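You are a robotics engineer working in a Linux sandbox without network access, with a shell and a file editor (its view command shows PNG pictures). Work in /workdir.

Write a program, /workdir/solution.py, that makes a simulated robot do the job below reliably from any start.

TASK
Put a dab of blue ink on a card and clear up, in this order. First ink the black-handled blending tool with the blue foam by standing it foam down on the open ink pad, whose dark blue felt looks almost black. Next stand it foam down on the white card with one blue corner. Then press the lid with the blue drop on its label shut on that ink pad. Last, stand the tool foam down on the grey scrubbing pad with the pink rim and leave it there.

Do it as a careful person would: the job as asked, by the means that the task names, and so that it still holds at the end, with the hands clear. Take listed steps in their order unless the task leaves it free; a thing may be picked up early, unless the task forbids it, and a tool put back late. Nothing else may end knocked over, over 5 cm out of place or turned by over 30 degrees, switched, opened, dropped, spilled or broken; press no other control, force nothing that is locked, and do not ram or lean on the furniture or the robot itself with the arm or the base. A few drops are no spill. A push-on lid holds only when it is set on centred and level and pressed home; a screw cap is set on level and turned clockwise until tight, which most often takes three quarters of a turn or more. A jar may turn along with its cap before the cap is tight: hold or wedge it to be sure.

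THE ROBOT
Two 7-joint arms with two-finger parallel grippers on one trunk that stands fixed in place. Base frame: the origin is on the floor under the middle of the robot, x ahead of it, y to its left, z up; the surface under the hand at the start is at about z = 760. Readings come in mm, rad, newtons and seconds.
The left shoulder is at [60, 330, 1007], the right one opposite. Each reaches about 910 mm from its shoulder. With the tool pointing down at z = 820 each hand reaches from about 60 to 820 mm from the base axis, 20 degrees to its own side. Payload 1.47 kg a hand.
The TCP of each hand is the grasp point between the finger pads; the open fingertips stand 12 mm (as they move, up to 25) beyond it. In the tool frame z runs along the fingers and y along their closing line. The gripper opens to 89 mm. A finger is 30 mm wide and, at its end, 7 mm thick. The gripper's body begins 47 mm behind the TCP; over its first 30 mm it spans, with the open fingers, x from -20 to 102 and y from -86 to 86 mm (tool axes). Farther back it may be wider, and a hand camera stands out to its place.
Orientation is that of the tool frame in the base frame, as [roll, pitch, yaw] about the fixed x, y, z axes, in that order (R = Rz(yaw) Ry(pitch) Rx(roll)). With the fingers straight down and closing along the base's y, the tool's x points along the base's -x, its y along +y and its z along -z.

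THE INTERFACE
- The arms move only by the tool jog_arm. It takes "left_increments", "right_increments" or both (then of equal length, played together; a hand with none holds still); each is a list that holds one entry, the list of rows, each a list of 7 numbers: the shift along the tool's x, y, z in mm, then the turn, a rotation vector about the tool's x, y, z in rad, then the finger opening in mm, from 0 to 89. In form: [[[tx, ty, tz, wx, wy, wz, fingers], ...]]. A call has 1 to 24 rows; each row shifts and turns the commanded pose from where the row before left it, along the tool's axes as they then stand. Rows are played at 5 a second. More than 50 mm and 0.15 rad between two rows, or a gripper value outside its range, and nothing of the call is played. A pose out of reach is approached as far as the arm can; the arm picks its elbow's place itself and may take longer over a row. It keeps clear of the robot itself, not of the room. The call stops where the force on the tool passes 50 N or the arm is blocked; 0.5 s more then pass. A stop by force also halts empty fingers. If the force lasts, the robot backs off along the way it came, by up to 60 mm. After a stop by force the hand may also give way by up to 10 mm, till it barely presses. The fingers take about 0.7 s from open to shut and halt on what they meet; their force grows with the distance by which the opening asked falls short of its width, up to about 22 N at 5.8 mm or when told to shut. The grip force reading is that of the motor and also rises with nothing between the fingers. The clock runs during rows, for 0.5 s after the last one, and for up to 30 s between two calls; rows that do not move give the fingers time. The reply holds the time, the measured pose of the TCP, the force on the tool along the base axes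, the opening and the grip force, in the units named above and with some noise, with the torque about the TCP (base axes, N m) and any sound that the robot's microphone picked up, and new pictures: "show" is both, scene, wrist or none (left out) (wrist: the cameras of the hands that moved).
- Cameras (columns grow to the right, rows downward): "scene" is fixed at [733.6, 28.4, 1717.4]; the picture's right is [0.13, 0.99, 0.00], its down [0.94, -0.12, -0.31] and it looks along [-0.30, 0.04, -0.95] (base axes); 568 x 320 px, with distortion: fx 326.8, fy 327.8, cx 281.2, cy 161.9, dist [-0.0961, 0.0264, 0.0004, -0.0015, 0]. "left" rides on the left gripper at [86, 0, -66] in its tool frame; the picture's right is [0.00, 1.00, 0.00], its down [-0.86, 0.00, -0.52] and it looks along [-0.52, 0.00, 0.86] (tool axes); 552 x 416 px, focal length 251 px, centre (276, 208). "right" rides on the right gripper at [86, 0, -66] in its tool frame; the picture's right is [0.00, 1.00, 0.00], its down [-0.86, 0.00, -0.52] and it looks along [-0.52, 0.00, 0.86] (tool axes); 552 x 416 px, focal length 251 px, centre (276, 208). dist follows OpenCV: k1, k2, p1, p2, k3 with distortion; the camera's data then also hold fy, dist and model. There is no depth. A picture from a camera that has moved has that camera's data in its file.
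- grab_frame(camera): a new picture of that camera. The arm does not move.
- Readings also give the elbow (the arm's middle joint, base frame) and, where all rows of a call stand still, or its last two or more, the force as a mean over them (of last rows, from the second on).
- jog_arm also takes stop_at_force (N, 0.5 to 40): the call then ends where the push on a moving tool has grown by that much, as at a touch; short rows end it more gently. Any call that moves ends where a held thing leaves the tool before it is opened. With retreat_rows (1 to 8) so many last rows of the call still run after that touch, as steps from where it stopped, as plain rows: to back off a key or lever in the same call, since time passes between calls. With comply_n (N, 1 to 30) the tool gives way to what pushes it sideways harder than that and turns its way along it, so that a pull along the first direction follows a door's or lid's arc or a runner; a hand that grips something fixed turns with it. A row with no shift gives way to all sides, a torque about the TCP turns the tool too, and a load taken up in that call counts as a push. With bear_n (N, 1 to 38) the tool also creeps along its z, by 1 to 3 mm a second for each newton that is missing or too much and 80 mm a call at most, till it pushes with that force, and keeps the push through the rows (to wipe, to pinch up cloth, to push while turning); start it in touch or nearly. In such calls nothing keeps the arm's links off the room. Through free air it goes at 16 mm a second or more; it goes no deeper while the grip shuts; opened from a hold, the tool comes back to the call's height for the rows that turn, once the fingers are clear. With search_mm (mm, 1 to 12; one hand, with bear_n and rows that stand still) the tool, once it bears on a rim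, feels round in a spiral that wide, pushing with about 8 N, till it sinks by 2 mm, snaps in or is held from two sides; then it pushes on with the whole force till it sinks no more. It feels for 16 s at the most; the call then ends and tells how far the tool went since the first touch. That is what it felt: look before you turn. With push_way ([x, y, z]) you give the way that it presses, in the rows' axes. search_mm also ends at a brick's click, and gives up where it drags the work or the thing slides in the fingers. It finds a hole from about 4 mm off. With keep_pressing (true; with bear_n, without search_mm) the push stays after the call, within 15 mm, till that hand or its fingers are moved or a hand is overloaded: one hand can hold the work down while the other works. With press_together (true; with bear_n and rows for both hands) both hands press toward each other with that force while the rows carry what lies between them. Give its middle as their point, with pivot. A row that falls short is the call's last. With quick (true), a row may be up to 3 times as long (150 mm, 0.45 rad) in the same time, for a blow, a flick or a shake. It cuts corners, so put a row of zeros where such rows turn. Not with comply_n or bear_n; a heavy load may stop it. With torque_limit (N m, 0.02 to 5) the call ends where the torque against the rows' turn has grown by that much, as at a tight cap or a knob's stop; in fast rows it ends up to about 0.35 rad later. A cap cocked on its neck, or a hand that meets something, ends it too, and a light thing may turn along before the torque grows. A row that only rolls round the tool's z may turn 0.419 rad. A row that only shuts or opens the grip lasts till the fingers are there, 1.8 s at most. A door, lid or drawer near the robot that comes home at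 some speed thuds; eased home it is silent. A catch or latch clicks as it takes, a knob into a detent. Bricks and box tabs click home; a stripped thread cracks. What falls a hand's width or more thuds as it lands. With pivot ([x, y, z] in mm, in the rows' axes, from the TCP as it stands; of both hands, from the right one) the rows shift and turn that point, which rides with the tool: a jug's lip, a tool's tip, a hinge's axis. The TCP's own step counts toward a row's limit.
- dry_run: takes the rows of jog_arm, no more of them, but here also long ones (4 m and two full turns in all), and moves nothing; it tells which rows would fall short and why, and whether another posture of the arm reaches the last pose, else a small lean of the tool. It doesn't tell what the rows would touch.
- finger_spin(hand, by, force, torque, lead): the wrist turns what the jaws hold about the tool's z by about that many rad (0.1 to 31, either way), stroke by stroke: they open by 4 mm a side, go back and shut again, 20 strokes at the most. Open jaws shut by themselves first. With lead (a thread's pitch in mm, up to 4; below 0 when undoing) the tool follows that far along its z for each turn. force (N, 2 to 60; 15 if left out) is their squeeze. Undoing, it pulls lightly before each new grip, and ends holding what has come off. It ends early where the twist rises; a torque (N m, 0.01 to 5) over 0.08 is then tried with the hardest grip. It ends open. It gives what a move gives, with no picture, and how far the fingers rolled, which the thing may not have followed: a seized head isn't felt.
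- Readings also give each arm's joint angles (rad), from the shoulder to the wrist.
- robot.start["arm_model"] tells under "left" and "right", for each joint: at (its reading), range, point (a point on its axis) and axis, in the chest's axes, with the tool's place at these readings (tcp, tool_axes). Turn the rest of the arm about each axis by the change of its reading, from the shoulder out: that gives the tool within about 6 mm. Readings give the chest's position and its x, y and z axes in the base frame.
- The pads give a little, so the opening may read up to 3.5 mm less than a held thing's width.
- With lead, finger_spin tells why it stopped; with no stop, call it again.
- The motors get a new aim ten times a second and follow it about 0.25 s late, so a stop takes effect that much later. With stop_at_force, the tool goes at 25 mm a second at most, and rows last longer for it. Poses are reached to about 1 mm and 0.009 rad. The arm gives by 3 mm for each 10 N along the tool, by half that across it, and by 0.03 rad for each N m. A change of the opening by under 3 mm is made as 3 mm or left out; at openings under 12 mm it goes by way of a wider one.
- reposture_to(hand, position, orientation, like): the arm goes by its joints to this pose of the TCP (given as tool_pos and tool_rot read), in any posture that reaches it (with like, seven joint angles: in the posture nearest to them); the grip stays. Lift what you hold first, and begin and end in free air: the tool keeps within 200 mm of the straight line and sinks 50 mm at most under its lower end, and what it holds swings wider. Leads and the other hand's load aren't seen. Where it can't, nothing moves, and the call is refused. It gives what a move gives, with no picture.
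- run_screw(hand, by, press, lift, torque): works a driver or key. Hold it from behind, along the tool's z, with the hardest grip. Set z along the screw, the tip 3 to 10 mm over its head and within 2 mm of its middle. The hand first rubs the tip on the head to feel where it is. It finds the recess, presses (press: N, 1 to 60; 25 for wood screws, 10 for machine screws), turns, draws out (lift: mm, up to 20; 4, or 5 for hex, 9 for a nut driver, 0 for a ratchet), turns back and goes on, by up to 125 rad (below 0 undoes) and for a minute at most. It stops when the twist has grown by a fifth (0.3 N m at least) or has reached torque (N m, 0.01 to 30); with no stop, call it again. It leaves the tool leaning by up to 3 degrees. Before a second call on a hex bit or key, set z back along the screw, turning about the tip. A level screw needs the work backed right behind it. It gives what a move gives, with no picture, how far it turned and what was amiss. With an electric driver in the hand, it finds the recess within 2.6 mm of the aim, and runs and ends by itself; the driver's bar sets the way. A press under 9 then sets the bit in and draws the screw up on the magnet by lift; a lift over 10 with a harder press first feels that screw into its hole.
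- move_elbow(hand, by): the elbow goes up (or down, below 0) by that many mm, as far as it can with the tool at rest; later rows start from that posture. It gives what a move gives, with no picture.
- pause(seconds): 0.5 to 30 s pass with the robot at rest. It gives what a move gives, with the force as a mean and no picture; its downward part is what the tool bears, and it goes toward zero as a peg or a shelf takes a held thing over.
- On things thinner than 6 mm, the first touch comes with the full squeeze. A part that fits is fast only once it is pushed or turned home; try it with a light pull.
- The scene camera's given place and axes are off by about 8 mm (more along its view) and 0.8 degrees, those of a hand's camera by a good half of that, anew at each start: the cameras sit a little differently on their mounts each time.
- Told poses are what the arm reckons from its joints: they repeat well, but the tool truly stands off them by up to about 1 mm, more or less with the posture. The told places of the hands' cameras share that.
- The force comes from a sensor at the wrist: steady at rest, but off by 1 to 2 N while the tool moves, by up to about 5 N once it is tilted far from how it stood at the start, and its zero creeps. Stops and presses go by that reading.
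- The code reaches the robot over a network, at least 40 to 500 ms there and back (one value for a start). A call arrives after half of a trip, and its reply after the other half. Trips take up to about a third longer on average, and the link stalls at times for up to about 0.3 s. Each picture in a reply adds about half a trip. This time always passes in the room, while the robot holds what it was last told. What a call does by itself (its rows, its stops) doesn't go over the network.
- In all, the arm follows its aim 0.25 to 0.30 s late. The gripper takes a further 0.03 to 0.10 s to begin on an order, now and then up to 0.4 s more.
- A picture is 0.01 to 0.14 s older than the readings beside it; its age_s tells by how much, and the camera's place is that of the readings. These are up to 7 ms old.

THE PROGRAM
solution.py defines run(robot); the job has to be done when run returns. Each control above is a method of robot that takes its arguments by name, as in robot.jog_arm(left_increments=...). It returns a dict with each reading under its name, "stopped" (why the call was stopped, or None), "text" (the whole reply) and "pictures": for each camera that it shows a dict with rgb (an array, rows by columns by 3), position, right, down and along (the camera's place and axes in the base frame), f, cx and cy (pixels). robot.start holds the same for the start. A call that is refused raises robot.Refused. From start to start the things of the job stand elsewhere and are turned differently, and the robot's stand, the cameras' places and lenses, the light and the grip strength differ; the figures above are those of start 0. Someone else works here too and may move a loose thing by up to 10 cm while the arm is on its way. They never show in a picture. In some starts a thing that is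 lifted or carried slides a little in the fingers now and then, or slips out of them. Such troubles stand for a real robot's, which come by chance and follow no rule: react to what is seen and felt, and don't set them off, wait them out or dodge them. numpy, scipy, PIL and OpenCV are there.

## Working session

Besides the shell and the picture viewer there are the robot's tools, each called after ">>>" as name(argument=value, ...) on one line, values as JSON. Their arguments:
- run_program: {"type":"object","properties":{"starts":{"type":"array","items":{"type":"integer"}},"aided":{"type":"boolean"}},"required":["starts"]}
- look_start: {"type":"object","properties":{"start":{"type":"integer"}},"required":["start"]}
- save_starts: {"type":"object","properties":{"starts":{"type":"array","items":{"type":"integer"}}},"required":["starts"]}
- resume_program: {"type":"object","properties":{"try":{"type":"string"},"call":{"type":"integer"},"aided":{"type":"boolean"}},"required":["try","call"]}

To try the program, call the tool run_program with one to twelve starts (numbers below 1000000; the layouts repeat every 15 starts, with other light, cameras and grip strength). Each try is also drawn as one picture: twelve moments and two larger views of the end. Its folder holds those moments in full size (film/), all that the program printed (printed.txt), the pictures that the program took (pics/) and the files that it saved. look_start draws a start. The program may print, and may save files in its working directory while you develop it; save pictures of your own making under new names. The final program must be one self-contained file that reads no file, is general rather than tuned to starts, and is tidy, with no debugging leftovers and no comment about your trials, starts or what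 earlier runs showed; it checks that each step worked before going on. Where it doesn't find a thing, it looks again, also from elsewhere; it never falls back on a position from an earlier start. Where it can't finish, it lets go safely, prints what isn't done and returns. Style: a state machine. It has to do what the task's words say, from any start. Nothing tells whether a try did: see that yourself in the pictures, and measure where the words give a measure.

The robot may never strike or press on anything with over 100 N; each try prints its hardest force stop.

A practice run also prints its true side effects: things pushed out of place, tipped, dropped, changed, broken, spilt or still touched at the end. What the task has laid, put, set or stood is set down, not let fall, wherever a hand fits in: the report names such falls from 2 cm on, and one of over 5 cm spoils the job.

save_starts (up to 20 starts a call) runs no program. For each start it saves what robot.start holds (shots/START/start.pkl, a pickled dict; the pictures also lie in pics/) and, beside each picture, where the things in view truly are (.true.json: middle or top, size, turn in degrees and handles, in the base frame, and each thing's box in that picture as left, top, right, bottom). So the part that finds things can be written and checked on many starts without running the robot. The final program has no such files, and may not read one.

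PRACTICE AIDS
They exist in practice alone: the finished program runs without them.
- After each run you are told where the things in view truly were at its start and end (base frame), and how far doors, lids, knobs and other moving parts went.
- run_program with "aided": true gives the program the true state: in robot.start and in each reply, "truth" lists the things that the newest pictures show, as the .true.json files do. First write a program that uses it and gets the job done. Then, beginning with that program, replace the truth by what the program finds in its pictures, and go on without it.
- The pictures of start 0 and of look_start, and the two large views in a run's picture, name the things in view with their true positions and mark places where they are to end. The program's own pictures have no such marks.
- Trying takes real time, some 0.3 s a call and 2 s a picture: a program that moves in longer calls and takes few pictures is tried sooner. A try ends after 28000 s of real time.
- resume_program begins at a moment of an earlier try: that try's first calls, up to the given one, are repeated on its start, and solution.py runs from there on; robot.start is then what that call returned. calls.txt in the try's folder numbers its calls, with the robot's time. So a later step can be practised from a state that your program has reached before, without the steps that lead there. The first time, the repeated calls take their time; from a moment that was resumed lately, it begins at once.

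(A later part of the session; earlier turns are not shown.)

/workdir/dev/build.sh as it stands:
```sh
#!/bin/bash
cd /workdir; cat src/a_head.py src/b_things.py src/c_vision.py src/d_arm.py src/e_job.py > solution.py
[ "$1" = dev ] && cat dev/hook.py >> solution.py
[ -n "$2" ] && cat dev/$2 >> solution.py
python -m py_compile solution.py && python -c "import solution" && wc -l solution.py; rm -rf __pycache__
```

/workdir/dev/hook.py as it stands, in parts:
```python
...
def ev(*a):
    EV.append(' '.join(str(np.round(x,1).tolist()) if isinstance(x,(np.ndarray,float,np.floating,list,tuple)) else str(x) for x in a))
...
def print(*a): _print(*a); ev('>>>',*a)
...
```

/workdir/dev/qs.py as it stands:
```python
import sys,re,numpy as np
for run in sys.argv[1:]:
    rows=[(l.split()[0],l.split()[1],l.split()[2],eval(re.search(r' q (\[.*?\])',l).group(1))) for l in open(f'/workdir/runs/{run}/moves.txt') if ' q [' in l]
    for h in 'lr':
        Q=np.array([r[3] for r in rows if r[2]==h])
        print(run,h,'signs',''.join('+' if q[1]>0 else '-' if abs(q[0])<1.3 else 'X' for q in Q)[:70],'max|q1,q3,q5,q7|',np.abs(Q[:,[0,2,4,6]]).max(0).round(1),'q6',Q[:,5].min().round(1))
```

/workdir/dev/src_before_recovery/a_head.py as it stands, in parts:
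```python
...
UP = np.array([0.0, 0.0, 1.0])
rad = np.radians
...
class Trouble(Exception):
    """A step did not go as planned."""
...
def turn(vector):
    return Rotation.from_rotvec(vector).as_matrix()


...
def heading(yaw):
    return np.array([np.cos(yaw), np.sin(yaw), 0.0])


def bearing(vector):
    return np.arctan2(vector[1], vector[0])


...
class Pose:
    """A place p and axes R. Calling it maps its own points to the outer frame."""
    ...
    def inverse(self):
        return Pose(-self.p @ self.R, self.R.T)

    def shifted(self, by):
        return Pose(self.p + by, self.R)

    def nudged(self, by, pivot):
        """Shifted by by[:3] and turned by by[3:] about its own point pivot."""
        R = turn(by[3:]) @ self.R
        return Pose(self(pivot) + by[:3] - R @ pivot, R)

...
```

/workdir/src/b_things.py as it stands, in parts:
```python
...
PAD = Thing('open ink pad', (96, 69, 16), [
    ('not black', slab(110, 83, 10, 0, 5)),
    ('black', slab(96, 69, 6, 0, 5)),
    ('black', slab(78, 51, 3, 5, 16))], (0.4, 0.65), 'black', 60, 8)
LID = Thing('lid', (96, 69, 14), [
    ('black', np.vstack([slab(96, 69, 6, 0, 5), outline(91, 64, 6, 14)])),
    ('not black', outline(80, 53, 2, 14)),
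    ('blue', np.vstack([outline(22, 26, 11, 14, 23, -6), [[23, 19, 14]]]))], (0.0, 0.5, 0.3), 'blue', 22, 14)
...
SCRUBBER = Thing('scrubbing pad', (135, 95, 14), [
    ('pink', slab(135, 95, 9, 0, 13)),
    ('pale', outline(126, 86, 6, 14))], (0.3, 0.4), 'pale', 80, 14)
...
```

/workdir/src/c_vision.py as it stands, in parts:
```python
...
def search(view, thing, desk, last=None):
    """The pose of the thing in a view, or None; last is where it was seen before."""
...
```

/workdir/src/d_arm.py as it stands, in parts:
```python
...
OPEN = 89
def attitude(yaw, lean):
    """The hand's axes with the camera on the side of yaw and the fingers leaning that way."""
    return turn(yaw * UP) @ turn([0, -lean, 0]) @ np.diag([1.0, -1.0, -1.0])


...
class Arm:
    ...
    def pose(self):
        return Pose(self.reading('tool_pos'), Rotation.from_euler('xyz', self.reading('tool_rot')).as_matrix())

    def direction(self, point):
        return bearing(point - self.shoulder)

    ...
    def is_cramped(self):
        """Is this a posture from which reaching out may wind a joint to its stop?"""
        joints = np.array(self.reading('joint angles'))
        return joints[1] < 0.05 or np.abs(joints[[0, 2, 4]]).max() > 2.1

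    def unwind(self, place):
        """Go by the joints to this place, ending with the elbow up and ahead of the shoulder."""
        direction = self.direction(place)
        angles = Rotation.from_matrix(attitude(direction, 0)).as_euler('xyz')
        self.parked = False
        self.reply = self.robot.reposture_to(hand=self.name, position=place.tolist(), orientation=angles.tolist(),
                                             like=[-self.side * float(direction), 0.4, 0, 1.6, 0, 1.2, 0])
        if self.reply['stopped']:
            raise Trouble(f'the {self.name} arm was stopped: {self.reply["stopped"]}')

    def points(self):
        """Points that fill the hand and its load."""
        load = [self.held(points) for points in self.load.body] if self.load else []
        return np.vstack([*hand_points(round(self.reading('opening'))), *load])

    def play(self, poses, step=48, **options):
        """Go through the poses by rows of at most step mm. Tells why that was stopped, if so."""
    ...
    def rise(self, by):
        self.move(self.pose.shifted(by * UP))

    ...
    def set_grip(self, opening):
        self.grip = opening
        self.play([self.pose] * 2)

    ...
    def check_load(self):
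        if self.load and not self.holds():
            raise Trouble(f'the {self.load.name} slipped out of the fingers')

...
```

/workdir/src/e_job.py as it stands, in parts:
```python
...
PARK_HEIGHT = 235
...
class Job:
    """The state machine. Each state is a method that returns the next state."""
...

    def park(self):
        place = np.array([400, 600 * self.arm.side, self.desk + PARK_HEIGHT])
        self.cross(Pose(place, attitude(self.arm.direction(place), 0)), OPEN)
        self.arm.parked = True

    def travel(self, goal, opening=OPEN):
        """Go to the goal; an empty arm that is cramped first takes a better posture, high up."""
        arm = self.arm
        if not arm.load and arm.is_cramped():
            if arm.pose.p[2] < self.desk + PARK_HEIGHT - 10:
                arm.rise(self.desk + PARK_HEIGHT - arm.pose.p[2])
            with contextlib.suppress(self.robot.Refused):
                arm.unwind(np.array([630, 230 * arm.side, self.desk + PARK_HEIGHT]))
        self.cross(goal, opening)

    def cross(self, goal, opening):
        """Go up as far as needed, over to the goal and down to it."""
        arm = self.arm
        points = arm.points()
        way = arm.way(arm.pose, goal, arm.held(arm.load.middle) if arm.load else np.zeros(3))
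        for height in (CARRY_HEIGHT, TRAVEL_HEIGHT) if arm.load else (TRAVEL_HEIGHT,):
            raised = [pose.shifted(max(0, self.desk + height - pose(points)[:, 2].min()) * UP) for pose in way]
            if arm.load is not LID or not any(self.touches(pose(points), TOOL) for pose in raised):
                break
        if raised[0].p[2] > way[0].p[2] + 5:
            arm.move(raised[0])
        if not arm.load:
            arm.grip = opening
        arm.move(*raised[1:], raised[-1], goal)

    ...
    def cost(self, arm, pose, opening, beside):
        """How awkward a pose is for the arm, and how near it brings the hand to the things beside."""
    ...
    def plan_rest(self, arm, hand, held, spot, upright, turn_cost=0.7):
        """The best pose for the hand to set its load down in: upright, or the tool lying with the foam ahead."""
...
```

>>> run_program(starts=[4,6,8,12,14], aided=true)

```text
start 4: the program ran to its end; ended at 285 s after 152 calls; force stops 0; side effects: none; picture: runs/021_start4/film.png
truly, at the start (base frame, mm): blending tool for blue ink middle [753.0, -156.0, 773.0], turned -84.0 degrees; blue ink pad middle [690.0, 43.0, 768.0], turned -124.0 degrees; white card with a blue corner middle [739.0, -74.0, 761.0], its own corners [[670.0, -19.0, 760.0], [669.0, -127.0, 760.0], [809.0, -128.0, 760.0], [809.0, -20.0, 760.0]], 100% lying open; stamp scrubbing pad middle [655.0, -255.0, 767.0], turned -171.0 degrees; blue foam pad middle [791.0, -151.0, 779.0], turned -84.0 degrees
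truly, at the end (base frame, mm): blending tool for blue ink middle [655.0, -257.0, 816.0], turned -167.0 degrees; white card with a blue corner middle [739.0, -74.0, 761.0], its own corners [[670.0, -19.0, 760.0], [669.0, -127.0, 760.0], [809.0, -128.0, 760.0], [809.0, -20.0, 760.0]], 100% lying open; stamp scrubbing pad middle [655.0, -255.0, 767.0], turned -171.0 degrees; stamping platform lid middle [728.0, 630.0, 773.0], turned to -0.5 degrees (shut 0.0, open 171.0); stamping platform middle [731.0, 630.0, 769.0], turned -90.0 degrees; cream card middle [720.0, 415.0, 761.0], its own corners [[652.0, 471.0, 760.0], [648.0, 363.0, 760.0], [788.0, 358.0, 760.0], [792.0, 466.0, 760.0]], 100% lying open
truly, parts that move: rubber roller turns from 0 (shut) to 360 (open) degrees: 1.8 at the start, 1.8 to 1.8 on the way, 1.8 at the end; heat tool switch turns from -12 (shut) to 12 (open) degrees: -12 at the start, -12 to -12 on the way, -12 at the end; stamping platform lid turns from 0 (shut) to 171 (open) degrees: -0.5 at the start, -0.5 to -0.5 on the way, -0.5 at the end; tool stand turntable turns from 0 (shut) to 360 (open) degrees: -0 at the start, -0 to -0 on the way, -0 at the end
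Done: stand the tool on the ink pad
Done: stand the tool on the card
Done: press the lid shut on the ink pad
Done: leave the tool on the scrubbing pad
All done.
calls 152 pics 39 time 284.6 cpu 19

start 6: the program ran to its end; ended at 311 s after 154 calls; force stops 0; side effects: none; picture: runs/021_start6/film.png
truly, at the start (base frame, mm): blending tool for blue ink middle [703.0, -106.0, 773.0], turned -84.0 degrees; blue ink pad middle [609.0, 91.0, 768.0], turned 123.0 degrees; white card with a blue corner middle [689.0, -24.0, 761.0], its own corners [[620.0, 31.0, 760.0], [619.0, -77.0, 760.0], [759.0, -78.0, 760.0], [759.0, 30.0, 760.0]], 100% lying open; stamp scrubbing pad middle [486.0, -268.0, 767.0], turned -133.0 degrees; ink roller middle [667.0, -470.0, 767.0], turned -90.0 degrees; blue foam pad middle [742.0, -101.0, 779.0], turned -84.0 degrees; rubber roller middle [734.0, -470.0, 776.0], turned to 1.8 degrees (shut 0.0, open 360.0); blue ink pad lid middle [784.0, 151.0, 767.0], turned -64.0 degrees; rubber stamp middle [905.0, -300.0, 772.0], turned -76.0 degrees; black ink pad lid middle [904.0, -165.0, 772.0], turned -106.0 degrees; craft heat tool middle [696.0, -585.0, 785.0], turned -90.0 degrees; black ink pad middle [904.0, -165.0, 768.0], turned -106.0 degrees; heat tool switch middle [755.0, -586.0, 815.0], turned to -12.0 degrees (shut -12.0, open 12.0); star stamp middle [905.0, -390.0, 772.0], turned -117.0 degrees; cream card middle [670.0, 465.0, 761.0], its own corners [[602.0, 521.0, 760.0], [598.0, 413.0, 760.0], [738.0, 408.0, 760.0], [742.0, 516.0, 760.0]], 100% lying open; flower stamp middle [905.0, -470.0, 772.0], turned -80.0 degrees
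truly, at the end (base frame, mm): blending tool for blue ink middle [483.0, -271.0, 816.0], turned -156.0 degrees; white card with a blue corner middle [689.0, -24.0, 761.0], its own corners [[620.0, 31.0, 760.0], [619.0, -77.0, 760.0], [759.0, -78.0, 760.0], [759.0, 30.0, 760.0]], 100% lying open; stamp scrubbing pad middle [486.0, -268.0, 767.0], turned -133.0 degrees; embosser lever middle [667.0, -790.0, 875.0], turned to -0.0 degrees (shut 0.0, open 33.0); stamping platform lid middle [678.0, 680.0, 773.0], turned to -0.5 degrees (shut 0.0, open 171.0); ink roller middle [667.0, -470.0, 767.0], turned -90.0 degrees; stamping platform middle [681.0, 680.0, 769.0], turned -90.0 degrees; craft heat tool middle [696.0, -585.0, 785.0], turned -90.0 degrees; cream card middle [670.0, 465.0, 761.0], its own corners [[602.0, 521.0, 760.0], [598.0, 413.0, 760.0], [738.0, 408.0, 760.0], [742.0, 516.0, 760.0]], 100% lying open; heat tool switch middle [755.0, -586.0, 815.0], turned to -12.0 degrees (shut -12.0, open 12.0); blue foam pad middle [483.0, -271.0, 777.0], turned -156.0 degrees; seal embosser middle [687.0, -790.0, 803.0], turned -90.0 degrees; rubber roller middle [734.0, -470.0, 776.0], turned to 1.8 degrees (shut 0.0, open 360.0); embosser die middle [710.0, -790.0, 783.0], slid to -0.0 (shut 0.0, open 8.0)
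truly, parts that move: rubber roller turns from 0 (shut) to 360 (open) degrees: 1.8 at the start, 1.8 to 1.8 on the way, 1.8 at the end; heat tool switch turns from -12 (shut) to 12 (open) degrees: -12 at the start, -12 to -12 on the way, -12 at the end; embosser lever turns from 0 (shut) to 33 (open) degrees: -0 at the start, -0 to -0 on the way, -0 at the end; embosser die slides from 0 (shut) to 8 (open) mm: -0 at the start, -0 to -0 on the way, -0 at the end; stamping platform lid turns from 0 (shut) to 171 (open) degrees: -0.5 at the start, -0.5 to -0.5 on the way, -0.5 at the end
Done: stand the tool on the ink pad
Done: stand the tool on the card
Done: press the lid shut on the ink pad
Done: leave the tool on the scrubbing pad
All done.
calls 154 pics 39 time 311.4 cpu 19

start 8: the program ran to its end; ended at 291 s after 154 calls; force stops 0; side effects: none; picture: runs/021_start8/film.png
truly, at the start (base frame, mm): blending tool for blue ink middle [753.0, -106.0, 773.0], turned -84.0 degrees; blue ink pad middle [698.0, 98.0, 768.0], turned 51.0 degrees; white card with a blue corner middle [739.0, -24.0, 761.0], its own corners [[670.0, 31.0, 760.0], [669.0, -77.0, 760.0], [809.0, -78.0, 760.0], [809.0, 30.0, 760.0]], 100% lying open; stamp scrubbing pad middle [517.0, -241.0, 767.0], turned 21.0 degrees; ink roller middle [717.0, -470.0, 767.0], turned -90.0 degrees; blue foam pad middle [792.0, -101.0, 779.0], turned -84.0 degrees; rubber roller middle [784.0, -470.0, 776.0], turned to 1.8 degrees (shut 0.0, open 360.0)
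truly, at the end (base frame, mm): blending tool for blue ink middle [515.0, -243.0, 816.0], turned -178.0 degrees; white card with a blue corner middle [739.0, -24.0, 761.0], its own corners [[670.0, 30.0, 760.0], [669.0, -78.0, 760.0], [809.0, -78.0, 760.0], [809.0, 30.0, 760.0]], 100% lying open; stamp scrubbing pad middle [517.0, -241.0, 767.0], turned 21.0 degrees; embosser lever middle [717.0, -790.0, 875.0], turned to -0.0 degrees (shut 0.0, open 33.0); ink roller middle [717.0, -470.0, 767.0], turned -90.0 degrees; stamping platform lid middle [728.0, 680.0, 773.0], turned to -0.5 degrees (shut 0.0, open 171.0); stamping platform middle [731.0, 680.0, 769.0], turned -90.0 degrees; craft heat tool middle [746.0, -585.0, 785.0], turned -90.0 degrees; cream card middle [720.0, 465.0, 761.0], its own corners [[652.0, 521.0, 760.0], [648.0, 413.0, 760.0], [788.0, 408.0, 760.0], [792.0, 516.0, 760.0]], 100% lying open; blue foam pad middle [515.0, -243.0, 777.0], turned -178.0 degrees; heat tool switch middle [805.0, -586.0, 815.0], turned to -12.0 degrees (shut -12.0, open 12.0)
truly, parts that move: rubber roller turns from 0 (shut) to 360 (open) degrees: 1.8 at the start, 1.8 to 1.8 on the way, 1.8 at the end; embosser lever turns from 0 (shut) to 33 (open) degrees: -0 at the start, -0 to -0 on the way, -0 at the end; heat tool switch turns from -12 (shut) to 12 (open) degrees: -12 at the start, -12 to -12 on the way, -12 at the end; stamping platform lid turns from 0 (shut) to 171 (open) degrees: -0.5 at the start, -0.5 to -0.5 on the way, -0.5 at the end
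Done: stand the tool on the ink pad
Done: stand the tool on the card
Done: press the lid shut on the ink pad
Done: leave the tool on the scrubbing pad
All done.
calls 154 pics 39 time 290.8 cpu 20

start 12: the program ran to its end; ended at 295 s after 150 calls; force stops 0; side effects: none; picture: runs/021_start12/film.png
truly, at the start (base frame, mm): blending tool for blue ink middle [653.0, -106.0, 773.0], turned -84.0 degrees; blue ink pad middle [614.0, 126.0, 768.0], turned 163.0 degrees; white card with a blue corner middle [639.0, -24.0, 761.0], its own corners [[570.0, 31.0, 760.0], [569.0, -77.0, 760.0], [709.0, -78.0, 760.0], [709.0, 30.0, 760.0]], 100% lying open; stamp scrubbing pad middle [570.0, -350.0, 767.0], turned 171.0 degrees; ink roller middle [617.0, -470.0, 767.0], turned -90.0 degrees; rubber roller middle [684.0, -470.0, 776.0], turned to 1.8 degrees (shut 0.0, open 360.0); blue foam pad middle [692.0, -101.0, 779.0], turned -84.0 degrees; rubber stamp middle [855.0, -300.0, 772.0], turned -76.0 degrees; star stamp middle [855.0, -390.0, 772.0], turned -117.0 degrees; heat tool switch middle [705.0, -586.0, 815.0], turned to -12.0 degrees (shut -12.0, open 12.0); craft heat tool middle [646.0, -585.0, 785.0], turned -90.0 degrees; black ink pad lid middle [854.0, -165.0, 772.0], turned -106.0 degrees; blue ink pad lid middle [734.0, 151.0, 767.0], turned -64.0 degrees; black ink pad middle [854.0, -165.0, 768.0], turned -106.0 degrees; flower stamp middle [855.0, -470.0, 772.0], turned -80.0 degrees; cream card middle [620.0, 465.0, 761.0], its own corners [[552.0, 521.0, 760.0], [548.0, 413.0, 760.0], [688.0, 408.0, 760.0], [692.0, 516.0, 760.0]], 100% lying open
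truly, at the end (base frame, mm): blending tool for blue ink middle [570.0, -350.0, 816.0], turned -155.0 degrees; white card with a blue corner middle [639.0, -24.0, 761.0], its own corners [[570.0, 31.0, 760.0], [569.0, -77.0, 760.0], [709.0, -78.0, 760.0], [709.0, 30.0, 760.0]], 100% lying open; stamp scrubbing pad middle [570.0, -350.0, 767.0], turned 171.0 degrees; ink roller middle [617.0, -470.0, 767.0], turned -90.0 degrees; craft heat tool middle [646.0, -585.0, 785.0], turned -90.0 degrees; cream card middle [620.0, 465.0, 761.0], its own corners [[552.0, 521.0, 760.0], [548.0, 413.0, 760.0], [688.0, 408.0, 760.0], [692.0, 516.0, 760.0]], 100% lying open; blue foam pad middle [570.0, -350.0, 777.0], turned -155.0 degrees; rubber roller middle [684.0, -470.0, 776.0], turned to 1.8 degrees (shut 0.0, open 360.0)
truly, parts that move: rubber roller turns from 0 (shut) to 360 (open) degrees: 1.8 at the start, 1.8 to 1.8 on the way, 1.8 at the end; heat tool switch turns from -12 (shut) to 12 (open) degrees: -12 at the start, -12 to -12 on the way, -12 at the end; stamping platform lid turns from 0 (shut) to 171 (open) degrees: -0.5 at the start, -0.5 to -0.5 on the way, -0.5 at the end
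Done: stand the tool on the ink pad
Done: stand the tool on the card
Done: press the lid shut on the ink pad
Done: leave the tool on the scrubbing pad
All done.
calls 150 pics 39 time 294.5 cpu 19

start 14: the program ran to its end; ended at 285 s after 153 calls; force stops 0; side effects: none; picture: runs/021_start14/film.png
truly, at the start (base frame, mm): blending tool for blue ink middle [703.0, -106.0, 773.0], turned -84.0 degrees; blue ink pad middle [662.0, 122.0, 768.0], turned 53.0 degrees; white card with a blue corner middle [689.0, -24.0, 761.0], its own corners [[620.0, 31.0, 760.0], [619.0, -77.0, 760.0], [759.0, -78.0, 760.0], [759.0, 30.0, 760.0]], 100% lying open; stamp scrubbing pad middle [525.0, -260.0, 767.0], turned 169.0 degrees; blue ink pad lid middle [784.0, 151.0, 767.0], turned -64.0 degrees; cream card middle [670.0, 465.0, 761.0], its own corners [[602.0, 521.0, 760.0], [598.0, 413.0, 760.0], [738.0, 408.0, 760.0], [742.0, 516.0, 760.0]], 100% lying open; white gift tag blank middle [835.0, 330.0, 761.0], its own corners [[796.0, 361.0, 760.0], [790.0, 307.0, 760.0], [875.0, 299.0, 760.0], [880.0, 352.0, 760.0]], 100% lying open; ink roller middle [667.0, -470.0, 767.0], turned -90.0 degrees; blue foam pad middle [742.0, -101.0, 779.0], turned -84.0 degrees; red ink pad lid middle [900.0, 205.0, 772.0], turned -79.0 degrees; red ink pad middle [900.0, 205.0, 768.0], turned -79.0 degrees; kraft gift tag blank middle [832.0, 420.0, 761.0], its own corners [[787.0, 443.0, 760.0], [792.0, 389.0, 760.0], [877.0, 397.0, 760.0], [872.0, 450.0, 760.0]], 100% lying open; rubber roller middle [734.0, -470.0, 776.0], turned to 1.8 degrees (shut 0.0, open 360.0); yellow ink pad lid middle [904.0, 82.0, 772.0], turned -97.0 degrees; yellow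 ink pad middle [904.0, 82.0, 768.0], turned -97.0 degrees
truly, at the end (base frame, mm): blending tool for blue ink middle [523.0, -264.0, 816.0], turned -175.0 degrees; white card with a blue corner middle [689.0, -24.0, 761.0], its own corners [[620.0, 31.0, 760.0], [619.0, -77.0, 760.0], [759.0, -78.0, 760.0], [759.0, 30.0, 760.0]], 100% lying open; stamp scrubbing pad middle [525.0, -260.0, 767.0], turned 169.0 degrees; embosser lever middle [667.0, -790.0, 875.0], turned to -0.0 degrees (shut 0.0, open 33.0); stamping platform lid middle [678.0, 680.0, 773.0], turned to -0.5 degrees (shut 0.0, open 171.0); ink roller middle [667.0, -470.0, 767.0], turned -90.0 degrees; stamping platform middle [681.0, 680.0, 769.0], turned -90.0 degrees; craft heat tool middle [696.0, -585.0, 785.0], turned -90.0 degrees; cream card middle [670.0, 465.0, 761.0], its own corners [[602.0, 521.0, 760.0], [598.0, 413.0, 760.0], [738.0, 408.0, 760.0], [742.0, 516.0, 760.0]], 100% lying open; heat tool switch middle [755.0, -586.0, 815.0], turned to -12.0 degrees (shut -12.0, open 12.0); blue foam pad middle [523.0, -264.0, 777.0], turned -175.0 degrees; seal embosser middle [687.0, -790.0, 803.0], turned -90.0 degrees; rubber roller middle [734.0, -470.0, 776.0], turned to 1.8 degrees (shut 0.0, open 360.0); embosser die middle [710.0, -790.0, 783.0], slid to -0.0 (shut 0.0, open 8.0)
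truly, parts that move: rubber roller turns from 0 (shut) to 360 (open) degrees: 1.8 at the start, 1.8 to 1.8 on the way, 1.8 at the end; embosser lever turns from 0 (shut) to 33 (open) degrees: -0 at the start, -0 to -0 on the way, -0 at the end; heat tool switch turns from -12 (shut) to 12 (open) degrees: -12 at the start, -12 to -12 on the way, -12 at the end; embosser die slides from 0 (shut) to 8 (open) mm: -0 at the start, -0 to -0 on the way, -0 at the end; stamping platform lid turns from 0 (shut) to 171 (open) degrees: -0.5 at the start, -0.5 to -0.5 on the way, -0.5 at the end
Done: stand the tool on the ink pad
Done: stand the tool on the card
Done: press the lid shut on the ink pad
Done: leave the tool on the scrubbing pad
All done.
calls 153 pics 39 time 285.1 cpu 19
```

```bash
cd /workdir && python dev/qs.py 021_start{4,6,8,12,14} | cut -c1-150; grep -c REPOSTURE runs/021*/moves.txt; grep -h REFUSED runs/021*/events.txt | head -3; cat > dev/sum.py <<'E'
import sys,re,glob
for run in sorted(glob.glob(f'/workdir/runs/{sys.argv[1]}_start*'),key=lambda r:int(r.split('start')[-1])):
    L=open(run+'/events.txt').read().split('\n')
    seq=' '.join({'survey':'','inspect_tool':'i','take_tool':'T','place_tool':'P','inspect_lid':'j','take_lid':'L','make_room':'ROOM','seat_lid':'S','press_lid':'PR','recover':'REC','finish':'.'}[l.split()[0]]+l.split()[1]*(l[:4] in('take','pres')) for l in L if l and l[0].isalpha())
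    lids=[re.search(r'lid \[.*?, ([\d.]+)\] tilt ([\d.]+)',l).groups() for l in L if 'traced lid' in l]
    print(run.split('/')[-1],seq.strip(),'| lid',' '.join(f'{z}/{t}' for z,t in lids),'|',*[l.strip() for l in L if 'pressed' in l])
E
python dev/sum.py 021
```

```text
021_start4 l signs +++-++++++-+++++++++++++++++++++++++++++++- max|q1,q3,q5,q7| [1.3 1.3 2.9 2.8] q6 0.1
021_start4 r signs --+++-+++++++++++++++++++++++++++++++++++++++++++++-+++++++++++++++++- max|q1,q3,q5,q7| [0.9 1.2 2.9 2.8] q6 -0.8
021_start6 l signs -+++-++++++-++++++++++++++++++++++++++++++++++++++++++++++++-- max|q1,q3,q5,q7| [1.  1.  2.9 2.8] q6 -0.7
021_start6 r signs XX+++-++++++++++++++++++++++++++++++++++++++++X+--+-- max|q1,q3,q5,q7| [2.  1.6 2.9 2.8] q6 -1.5
021_start8 l signs +++-++++++-+++++++++++++++++++++++++++++++++++++++++++++++++ max|q1,q3,q5,q7| [1.9 2.6 2.9 2.8] q6 -0.7
021_start8 r signs --+++-++++++++++++++++++++++++++++++++++++++++++++--++- max|q1,q3,q5,q7| [1.  0.9 3.  3. ] q6 -1.3
021_start12 l signs +++-++++++-+++++++++++++++++++++++++++++++++++++++++++++++++- max|q1,q3,q5,q7| [0.8 0.7 2.9 2.7] q6 -0.8
021_start12 r signs XX+++-++++++++++++++++++++++-+++--+++++++++++--++- max|q1,q3,q5,q7| [2.1 1.2 2.9 2.8] q6 -0.8
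021_start14 l signs +++-++++++-+++++++++++++++++++++++++++++++++++++++++++++++++++++++++++ max|q1,q3,q5,q7| [1.  1.  2.9 2.8] q6 -0.7
021_start14 r signs --+++-+++++++++++++++++++++++-+--++- max|q1,q3,q5,q7| [0.9 1.  2.9 2.7] q6 -0.8
runs/021_start12/moves.txt:11
runs/021_start14/moves.txt:9
runs/021_start4/moves.txt:9
runs/021_start6/moves.txt:10
runs/021_start8/moves.txt:10
021_start4 i Tr P i Tr P i j Lr S j PRl j i Tr P i . | lid 760.0/0.0 767.0/0.9 766.2/0.5 | pressed True snap True
021_start6 i Tr P i Tr P i j Ll S j PRl j i Tl P i . | lid 760.0/0.0 767.2/0.7 766.2/0.9 | pressed True snap True
021_start8 i Tr P i Tr P i j Ll S j PRl j i Tl P i . | lid 760.0/0.0 767.2/0.6 766.2/1.1 | pressed True snap True
021_start12 i Tr P i Tl P i j Ll S j PRl j i Tr P i . | lid 760.0/0.0 766.5/0.3 765.4/0.5 | pressed True snap True
021_start14 i Tr P i Tl P i j Ll S j PRl j i Tl P i . | lid 760.0/0.0 767.1/0.5 766.0/0.5 | pressed True snap True
```

View /workdir/runs/021_start14/film.png

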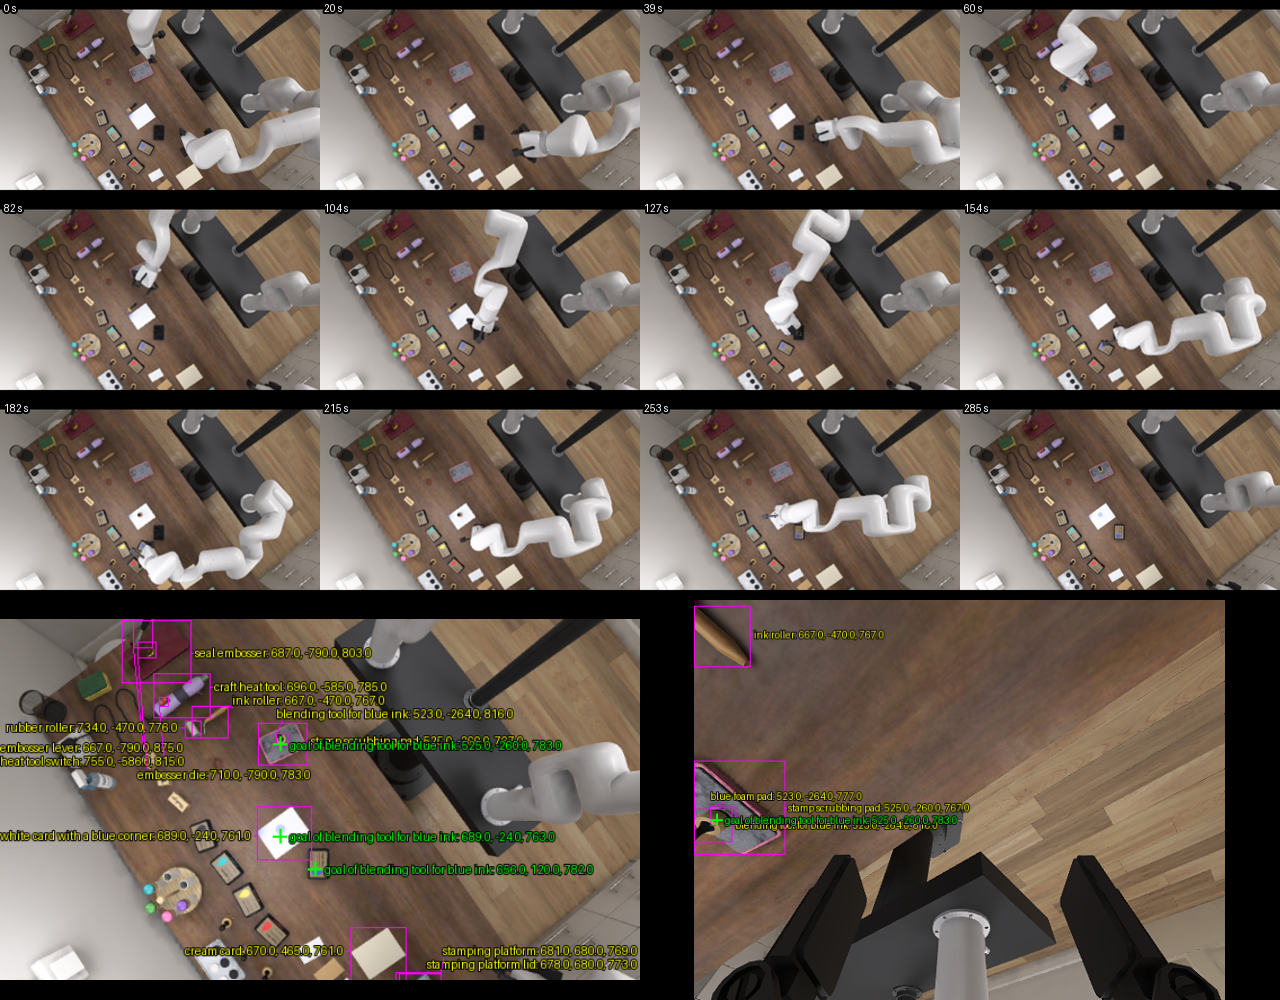

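```bash
cd /workdir && python - <<'E'
import re,numpy as np
for run in ('021_start8','021_start6'):
  prev=None
  for l in open(f'runs/{run}/moves.txt'):
    q=eval(re.search(r' q (\[.*?\])',l).group(1)); w=l.split()
    if 'REPOSTURE' in l:
        p=last[w[2]]; print(w[0],w[1],w[2],'before',np.round(p[0],1).tolist(),'after',np.round(q,1).tolist(),'dt',round(float(re.search(r' t ([\d.]+)',l).group(1))-prev,1))
    elif max(abs(q[4]),abs(q[6]),abs(q[2]))>2.3 and w[1]!='survey': print('    ',w[0],w[1],w[2],np.round(q,1).tolist())
    last=globals().setdefault('last',{}); last[w[2]]=(q,); prev=float(re.search(r' t ([\d.]+)',l).group(1))
  print()
E
```

```text
Traceback (most recent call last):
  File "<stdin>", line 7, in <module>
KeyError: 'l'
```

```bash
cd /workdir && cat > dev/wind.py <<'E'
import re,sys,numpy as np
for run in sys.argv[1:]:
  prev=0; last={'l':[0]*7,'r':[0]*7}
  for l in open(f'/workdir/runs/{run}/moves.txt'):
    q=eval(re.search(r' q (\[.*?\])',l).group(1)); w=l.split(); t=float(re.search(r' t ([\d.]+)',l).group(1))
    if 'REPOSTURE' in l: print(w[0],w[1],w[2],'before',np.round(last[w[2]],1).tolist(),'dt',round(t-prev,1))
    elif max(abs(q[4]),abs(q[6]),abs(q[2]))>2.3 and w[1]!='survey': print('    ',w[0],w[1],w[2],np.round(q,1).tolist())
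    last[w[2]]=q; prev=t
  print()
E
python dev/wind.py 021_start8 021_start6 | head -50; grep -m1 REPOS runs/021_start8/moves.txt
```

```text
3 survey l before [0, 0, 0, 0, 0, 0, 0] dt 3.5
6 survey l before [0.4, 0.0, 0.1, 2.0, -0.1, 0.6, 0.2] dt 1.9
9 survey l before [0.2, -0.4, -0.0, 2.4, 0.1, 0.6, -0.2] dt 1.9
20 survey r before [0.3, -0.2, -0.9, 2.1, -0.2, 1.2, 0.2] dt 2.6
23 survey r before [0.4, 0.0, 0.1, 2.0, -0.1, 0.6, 0.2] dt 2.5
26 survey r before [0.2, -0.4, -0.0, 2.4, 0.1, 0.6, -0.2] dt 2.1
     35 inspect_tool r [0.3, 0.1, -0.1, 2.0, -2.6, -0.2, 2.6]
36 inspect_tool r before [0.3, 0.1, -0.1, 2.0, -2.6, -0.2, 2.6] dt 4.1
     84 inspect_lid r [-1.0, 0.4, 0.5, 1.5, 3.0, -1.3, -3.0]
85 inspect_lid l before [0.1, -0.2, -0.7, 2.1, -0.1, 1.2, 0.1] dt 1.6
     145 inspect_tool l [1.9, 0.2, -2.6, 2.1, 0.1, 1.2, -0.1]
     146 inspect_tool l [1.9, 0.2, -2.6, 2.1, 0.1, 1.2, -0.1]
147 inspect_tool r before [-1.0, 0.4, 0.5, 1.5, 3.0, -1.3, -3.0] dt 4.8
151 inspect_tool r before [0.2, -0.5, 0.0, 2.7, 0.0, 0.5, -0.0] dt 2.1

4 survey l before [0.2, 0.0, 0.2, 2.0, 0.0, 1.2, -2.8] dt 4.0
7 survey l before [0.4, 0.0, 0.1, 2.0, -0.2, 0.6, 0.3] dt 2.1
10 survey l before [0.2, -0.4, -0.0, 2.4, 0.1, 0.6, -0.2] dt 2.3
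21 survey r before [-2.0, -0.5, 1.2, 2.1, 0.4, 1.3, -0.4] dt 3.4
24 survey r before [0.3, 0.0, 0.1, 2.0, -0.1, 0.6, 0.2] dt 2.1
27 survey r before [0.2, -0.4, 0.0, 2.4, 0.2, 0.6, -0.3] dt 2.3
     36 inspect_tool r [0.4, 0.1, -0.1, 2.0, -2.7, -0.2, 2.6]
37 inspect_tool r before [0.4, 0.1, -0.1, 2.0, -2.7, -0.2, 2.6] dt 4.3
     83 inspect_lid r [1.6, -0.8, -1.6, 1.5, 2.3, -1.5, -2.5]
84 inspect_lid l before [0.2, -0.2, -0.8, 2.1, -0.2, 1.2, 0.1] dt 1.9
147 inspect_tool r before [1.6, -0.8, -1.6, 1.5, 2.3, -1.5, -2.5] dt 4.2
151 inspect_tool r before [0.2, -0.7, -0.0, 2.7, -0.0, 0.5, 0.0] dt 2.4

3 survey l REPOSTURE q [0.178, 0.36, -0.005, 1.494, 0.003, 1.286, 0.0] t 11.5 None
```

```bash
cd /workdir && python - <<'E'
J='src/e_job.py'
s=open(J).read()
a=s.index("    def park(self):"); b=s.index("    def cross(self, goal, opening):")
s=s[:a]+'''    def park(self):
        self.swing_over(400, 600 * self.arm.side)
        self.arm.parked = True

    def swing_over(self, x, y):
        """Take the empty hand high up and over to this place, ending in a roomy posture."""
        arm = self.arm
        place = np.array([x, y, self.desk + PARK_HEIGHT])
        goal = Pose(place, attitude(arm.direction(place), 0))
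        if arm.pose.p[2] < place[2] - 20:
            arm.play([arm.pose.shifted((place[2] - arm.pose.p[2]) * UP)])
        try:
            arm.unwind(goal)
        except self.robot.Refused:
            self.cross(goal, OPEN)

    def travel(self, goal, opening=OPEN):
        if not self.arm.load and self.arm.is_cramped():
            self.swing_over(630, 230 * self.arm.side)
        self.cross(goal, opening)

'''+s[b:]
open(J,'w').write(s)
A='src/d_arm.py'
s=open(A).read()
a=s.index("    def unwind(self, place):"); b=s.index("    def points(self):")
s=s[:a]+'''    def unwind(self, goal):
        """Go to the goal by the joints, ending with the elbow up and the wrist unwound."""
        self.parked = False
        self.reply = self.robot.reposture_to(
            hand=self.name, position=goal.p.tolist(), orientation=Rotation.from_matrix(goal.R).as_euler('xyz').tolist(),
            like=[-self.side * float(self.direction(goal.p)), 0.4, 0, 1.6, 0, 1.2, 0])
        if self.reply['stopped']:
            raise Trouble(f'the {self.name} arm was stopped: {self.reply["stopped"]}')

'''+s[b:]
open(A,'w').write(s)
E
cat > dev/x_drop.py <<'E'


# ---- deliberate drops of the tool, once in each step
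_place=Job.place_tool
DROPPED=set()
def place_tool(self):
    arm=self.arm; target=self.errand[0]
    if target is None or target in DROPPED: return _place(self)
    DROPPED.add(target)
    rng=np.random.default_rng(int(abs(self.arm.mount[0])*1e6)+len(DROPPED))
    here=(arm.pose*arm.held).p
    for _ in range(3000):
        p=here+rng.uniform(0.2,1.05)*(self.poses[target].p-here)+np.r_[rng.normal(0,20,2),0]; p[2]=self.desk+30
        rest=self.plan_rest(arm,arm.pose,arm.held,p,True) if _%50==0 else rest
        if rest is None: continue
        tool=rest*arm.held; fall=heading(rng.uniform(-np.pi,np.pi))
        goal=tool.nudged(np.r_[0,0,0,np.cross(UP,fall)*rad(42)],np.zeros(3))*arm.held.inverse()
        goal=Pose(goal(arm.held.p),turn(rng.uniform(-1.5,1.5)*UP)@goal.R)*Pose(-arm.held.p)
        if self.cost(arm,goal,40,(PAD,LID,SCRUBBER))<3: break
    self.travel(goal)
    arm.set_grip(45); arm.play([arm.pose]*3); arm.rise(60); arm.set_grip(0)
    ev('   DROPPED at',(goal*arm.held).p,'toward',np.degrees(bearing((goal*arm.held).R[:,2])))
    arm.check_load()
    return _place(self)
Job.place_tool=place_tool
_ns=Job.next_step
def next_step(self):
    if self.todo and self.todo[0] is LID: self.todo.pop(0); self.tries=0
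    return _ns(self)
Job.next_step=next_step
E
dev/build.sh dev x_drop.py
```

```text
1466 solution.py
```

>>> run_program(starts=[0,3,7,9], aided=true)

```text
start 0: the program ran to its end; ended at 347 s after 170 calls; force stops 0; side effects: none; picture: runs/022_start0/film.png
truly, at the start (base frame, mm): blending tool for blue ink middle [703.0, -56.0, 773.0], turned -84.0 degrees; blue ink pad middle [615.0, 142.0, 768.0], turned 81.0 degrees; white card with a blue corner middle [689.0, 27.0, 761.0], its own corners [[620.0, 81.0, 760.0], [619.0, -27.0, 760.0], [759.0, -28.0, 760.0], [759.0, 80.0, 760.0]], 100% lying open; stamp scrubbing pad middle [413.0, -134.0, 767.0], turned 8.0 degrees; blue foam pad middle [742.0, -51.0, 779.0], turned -84.0 degrees; ink roller middle [667.0, -420.0, 767.0], turned -90.0 degrees; blue ink pad lid middle [784.0, 201.0, 767.0], turned -64.0 degrees
truly, at the end (base frame, mm): blending tool for blue ink middle [455.0, -108.0, 816.0], turned 85.0 degrees; blue ink pad middle [615.0, 143.0, 768.0], turned 81.0 degrees; white card with a blue corner middle [689.0, 27.0, 761.0], its own corners [[619.0, 81.0, 760.0], [619.0, -27.0, 760.0], [759.0, -28.0, 760.0], [759.0, 80.0, 760.0]], 100% lying open; stamp scrubbing pad middle [413.0, -134.0, 767.0], turned 8.0 degrees; embosser lever middle [668.0, -740.0, 875.0], turned to -0.0 degrees (shut 0.0, open 33.0); cream card middle [670.0, 515.0, 761.0], its own corners [[602.0, 571.0, 760.0], [598.0, 463.0, 760.0], [738.0, 459.0, 760.0], [742.0, 567.0, 760.0]], 100% lying open; stamping platform lid middle [678.0, 730.0, 773.0], turned to -0.5 degrees (shut 0.0, open 171.0); craft heat tool middle [696.0, -535.0, 785.0], turned -90.0 degrees; ink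 roller middle [667.0, -420.0, 767.0], turned -90.0 degrees; stamping platform middle [681.0, 730.0, 769.0], turned -90.0 degrees; seal embosser middle [687.0, -740.0, 803.0], turned -90.0 degrees; embosser die middle [710.0, -740.0, 783.0], slid to -0.0 (shut 0.0, open 8.0); heat tool switch middle [755.0, -536.0, 815.0], turned to -12.0 degrees (shut -12.0, open 12.0); rubber roller middle [735.0, -420.0, 776.0], turned to 1.8 degrees (shut 0.0, open 360.0)
truly, parts that move: embosser lever turns from 0 (shut) to 33 (open) degrees: -0 at the start, -0 to -0 on the way, -0 at the end; embosser die slides from 0 (shut) to 8 (open) mm: -0 at the start, -0 to -0 on the way, -0 at the end; heat tool switch turns from -12 (shut) to 12 (open) degrees: -12 at the start, -12 to -12 on the way, -12 at the end; rubber roller turns from 0 (shut) to 360 (open) degrees: 1.8 at the start, 1.8 to 1.8 on the way, 1.8 at the end; stamping platform lid turns from 0 (shut) to 171 (open) degrees: -0.5 at the start, -0.5 to -0.5 on the way, -0.5 at the end
place_tool: the blending tool slipped out of the fingers
Done: stand the tool on the ink pad
place_tool: the blending tool slipped out of the fingers
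place_tool: the place for the tool is out of reach
Done: stand the tool on the card
place_tool: the blending tool slipped out of the fingers
Done: leave the tool on the scrubbing pad
All done.
calls 170 pics 43 time 346.5 cpu 21

start 3: the program ran to its end; ended at 357 s after 180 calls; force stops 0; side effects: none; picture: runs/022_start3/film.png
truly, at the start (base frame, mm): blending tool for blue ink middle [703.0, -106.0, 773.0], turned -84.0 degrees; blue ink pad middle [645.0, 119.0, 768.0], turned -163.0 degrees; white card with a blue corner middle [689.0, -24.0, 761.0], its own corners [[620.0, 31.0, 760.0], [619.0, -77.0, 760.0], [759.0, -78.0, 760.0], [759.0, 30.0, 760.0]], 100% lying open; stamp scrubbing pad middle [570.0, -329.0, 767.0], turned 46.0 degrees; blue foam pad middle [742.0, -101.0, 779.0], turned -84.0 degrees; ink roller middle [667.0, -470.0, 767.0], turned -90.0 degrees; blue ink pad lid middle [784.0, 151.0, 767.0], turned -64.0 degrees; cream card middle [670.0, 465.0, 761.0], its own corners [[602.0, 521.0, 760.0], [598.0, 413.0, 760.0], [738.0, 408.0, 760.0], [742.0, 516.0, 760.0]], 100% lying open; rubber roller middle [734.0, -470.0, 776.0], turned to 1.8 degrees (shut 0.0, open 360.0)
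truly, at the end (base frame, mm): blending tool for blue ink middle [570.0, -324.0, 816.0], turned -103.0 degrees; blue ink pad middle [645.0, 119.0, 768.0], turned -163.0 degrees; white card with a blue corner middle [689.0, -24.0, 761.0], its own corners [[620.0, 30.0, 760.0], [619.0, -78.0, 760.0], [759.0, -78.0, 760.0], [759.0, 30.0, 760.0]], 100% lying open; stamp scrubbing pad middle [570.0, -329.0, 767.0], turned 46.0 degrees; ink roller middle [667.0, -470.0, 767.0], turned -90.0 degrees; craft heat tool middle [696.0, -585.0, 785.0], turned -90.0 degrees; cream card middle [670.0, 465.0, 761.0], its own corners [[602.0, 521.0, 760.0], [598.0, 413.0, 760.0], [738.0, 408.0, 760.0], [742.0, 516.0, 760.0]], 100% lying open; blue foam pad middle [570.0, -324.0, 777.0], turned -103.0 degrees; rubber roller middle [734.0, -470.0, 776.0], turned to 1.8 degrees (shut 0.0, open 360.0)
truly, parts that move: rubber roller turns from 0 (shut) to 360 (open) degrees: 1.8 at the start, 1.8 to 1.8 on the way, 1.8 at the end; heat tool switch turns from -12 (shut) to 12 (open) degrees: -12 at the start, -12 to -12 on the way, -12 at the end; stamping platform lid turns from 0 (shut) to 171 (open) degrees: -0.5 at the start, -0.5 to -0.5 on the way, -0.5 at the end
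place_tool: the blending tool slipped out of the fingers
Done: stand the tool on the ink pad
place_tool: the blending tool slipped out of the fingers
Done: stand the tool on the card
place_tool: the blending tool slipped out of the fingers
Done: leave the tool on the scrubbing pad
All done.
calls 180 pics 45 time 356.7 cpu 24

start 7: the program ran to its end; ended at 864 s after 477 calls; force stops 0; side effects: blender blue on the floor; foam blue on the floor; picture: runs/022_start7/film.png
truly, at the start (base frame, mm): blending tool for blue ink middle [753.0, -156.0, 773.0], turned -84.0 degrees; blue ink pad middle [665.0, 48.0, 768.0], turned -7.0 degrees; white card with a blue corner middle [739.0, -74.0, 761.0], its own corners [[670.0, -19.0, 760.0], [669.0, -127.0, 760.0], [809.0, -128.0, 760.0], [809.0, -20.0, 760.0]], 100% lying open; stamp scrubbing pad middle [577.0, -208.0, 767.0], turned -161.0 degrees; cream card middle [720.0, 415.0, 761.0], its own corners [[652.0, 471.0, 760.0], [648.0, 363.0, 760.0], [788.0, 358.0, 760.0], [792.0, 466.0, 760.0]], 100% lying open; ink roller middle [717.0, -520.0, 767.0], turned -90.0 degrees; blue foam pad middle [791.0, -151.0, 779.0], turned -84.0 degrees; blue ink pad lid middle [834.0, 101.0, 767.0], turned -64.0 degrees
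truly, at the end (base frame, mm): blending tool for blue ink middle [662.0, -135.0, 13.0], turned -31.0 degrees; blue ink pad middle [665.0, 48.0, 768.0], turned -7.0 degrees; white card with a blue corner middle [739.0, -74.0, 761.0], its own corners [[669.0, -20.0, 760.0], [669.0, -128.0, 760.0], [809.0, -128.0, 760.0], [809.0, -20.0, 760.0]], 100% lying open; stamp scrubbing pad middle [577.0, -208.0, 767.0], turned -161.0 degrees; ink roller middle [717.0, -520.0, 767.0], turned -90.0 degrees; stamping platform lid middle [728.0, 630.0, 773.0], turned to -0.5 degrees (shut 0.0, open 171.0); stamping platform middle [731.0, 630.0, 769.0], turned -90.0 degrees; embosser lever middle [717.0, -840.0, 875.0], turned to -0.0 degrees (shut 0.0, open 33.0); craft heat tool middle [746.0, -635.0, 785.0], turned -90.0 degrees; cream card middle [720.0, 415.0, 761.0], its own corners [[652.0, 471.0, 760.0], [648.0, 363.0, 760.0], [788.0, 358.0, 760.0], [792.0, 466.0, 760.0]], 100% lying open; heat tool switch middle [805.0, -636.0, 815.0], turned to -12.0 degrees (shut -12.0, open 12.0)
truly, parts that move: embosser lever turns from 0 (shut) to 33 (open) degrees: -0 at the start, -0 to -0 on the way, -0 at the end; heat tool switch turns from -12 (shut) to 12 (open) degrees: -12 at the start, -12 to -12 on the way, -12 at the end; rubber roller turns from 0 (shut) to 360 (open) degrees: 1.8 at the start, 1.8 to 1.8 on the way, 1.8 at the end; stamping platform lid turns from 0 (shut) to 171 (open) degrees: -0.5 at the start, -0.5 to -0.5 on the way, -0.5 at the end
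place_tool: the blending tool slipped out of the fingers
Done: stand the tool on the ink pad
place_tool: the blending tool slipped out of the fingers
Done: stand the tool on the card
place_tool: the blending tool slipped out of the fingers
inspect_tool: the blending tool is nowhere to be seen
inspect_tool: the blending tool is nowhere to be seen
inspect_tool: the blending tool is nowhere to be seen
inspect_tool: the blending tool is nowhere to be seen
inspect_tool: the blending tool is nowhere to be seen
inspect_tool: the blending tool is nowhere to be seen
inspect_tool: the blending tool is nowhere to be seen
inspect_tool: the blending tool is nowhere to be seen
inspect_tool: the blending tool is nowhere to be seen
inspect_tool: the blending tool is nowhere to be seen
inspect_tool: the blending tool is nowhere to be seen
inspect_tool: the blending tool is nowhere to be seen
inspect_tool: the blending tool is nowhere to be seen
Not done: leave the tool on the scrubbing pad
calls 477 pics 161 time 863.9 cpu 76

start 9: the program ran to its end; ended at 289 s after 155 calls; force stops 0; side effects: none; picture: runs/022_start9/film.png
truly, at the start (base frame, mm): blending tool for blue ink middle [653.0, -156.0, 773.0], turned -84.0 degrees; blue ink pad middle [578.0, 59.0, 768.0], turned -98.0 degrees; white card with a blue corner middle [639.0, -74.0, 761.0], its own corners [[570.0, -19.0, 760.0], [569.0, -127.0, 760.0], [709.0, -128.0, 760.0], [709.0, -20.0, 760.0]], 100% lying open; stamp scrubbing pad middle [424.0, -340.0, 767.0], turned 88.0 degrees; blue ink pad lid middle [734.0, 101.0, 767.0], turned -64.0 degrees; cream card middle [620.0, 415.0, 761.0], its own corners [[552.0, 471.0, 760.0], [548.0, 363.0, 760.0], [688.0, 358.0, 760.0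], [692.0, 466.0, 760.0]], 100% lying open; blue foam pad middle [691.0, -151.0, 779.0], turned -84.0 degrees
truly, at the end (base frame, mm): blending tool for blue ink middle [426.0, -339.0, 816.0], turned -151.0 degrees; blue ink pad middle [578.0, 59.0, 768.0], turned -98.0 degrees; white card with a blue corner middle [639.0, -74.0, 761.0], its own corners [[570.0, -19.0, 760.0], [569.0, -127.0, 760.0], [709.0, -128.0, 760.0], [709.0, -20.0, 760.0]], 100% lying open; stamp scrubbing pad middle [424.0, -340.0, 767.0], turned 88.0 degrees; ink roller middle [617.0, -520.0, 767.0], turned -90.0 degrees; stamping platform lid middle [628.0, 630.0, 773.0], turned to -0.5 degrees (shut 0.0, open 171.0); stamping platform middle [631.0, 630.0, 769.0], turned -90.0 degrees; blue foam pad middle [426.0, -339.0, 777.0], turned -151.0 degrees; rubber roller middle [684.0, -520.0, 776.0], turned to 1.8 degrees (shut 0.0, open 360.0); cream card middle [620.0, 415.0, 761.0], its own corners [[552.0, 471.0, 760.0], [548.0, 363.0, 760.0], [688.0, 358.0, 760.0], [692.0, 466.0, 760.0]], 100% lying open
truly, parts that move: heat tool switch turns from -12 (shut) to 12 (open) degrees: -12 at the start, -12 to -12 on the way, -12 at the end; rubber roller turns from 0 (shut) to 360 (open) degrees: 1.8 at the start, 1.8 to 1.8 on the way, 1.8 at the end; stamping platform lid turns from 0 (shut) to 171 (open) degrees: -0.5 at the start, -0.5 to -0.5 on the way, -0.5 at the end
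place_tool: the blending tool slipped out of the fingers
Done: stand the tool on the ink pad
place_tool: the blending tool slipped out of the fingers
Done: stand the tool on the card
place_tool: the blending tool slipped out of the fingers
Done: leave the tool on the scrubbing pad
All done.
calls 155 pics 40 time 289.2 cpu 22
```

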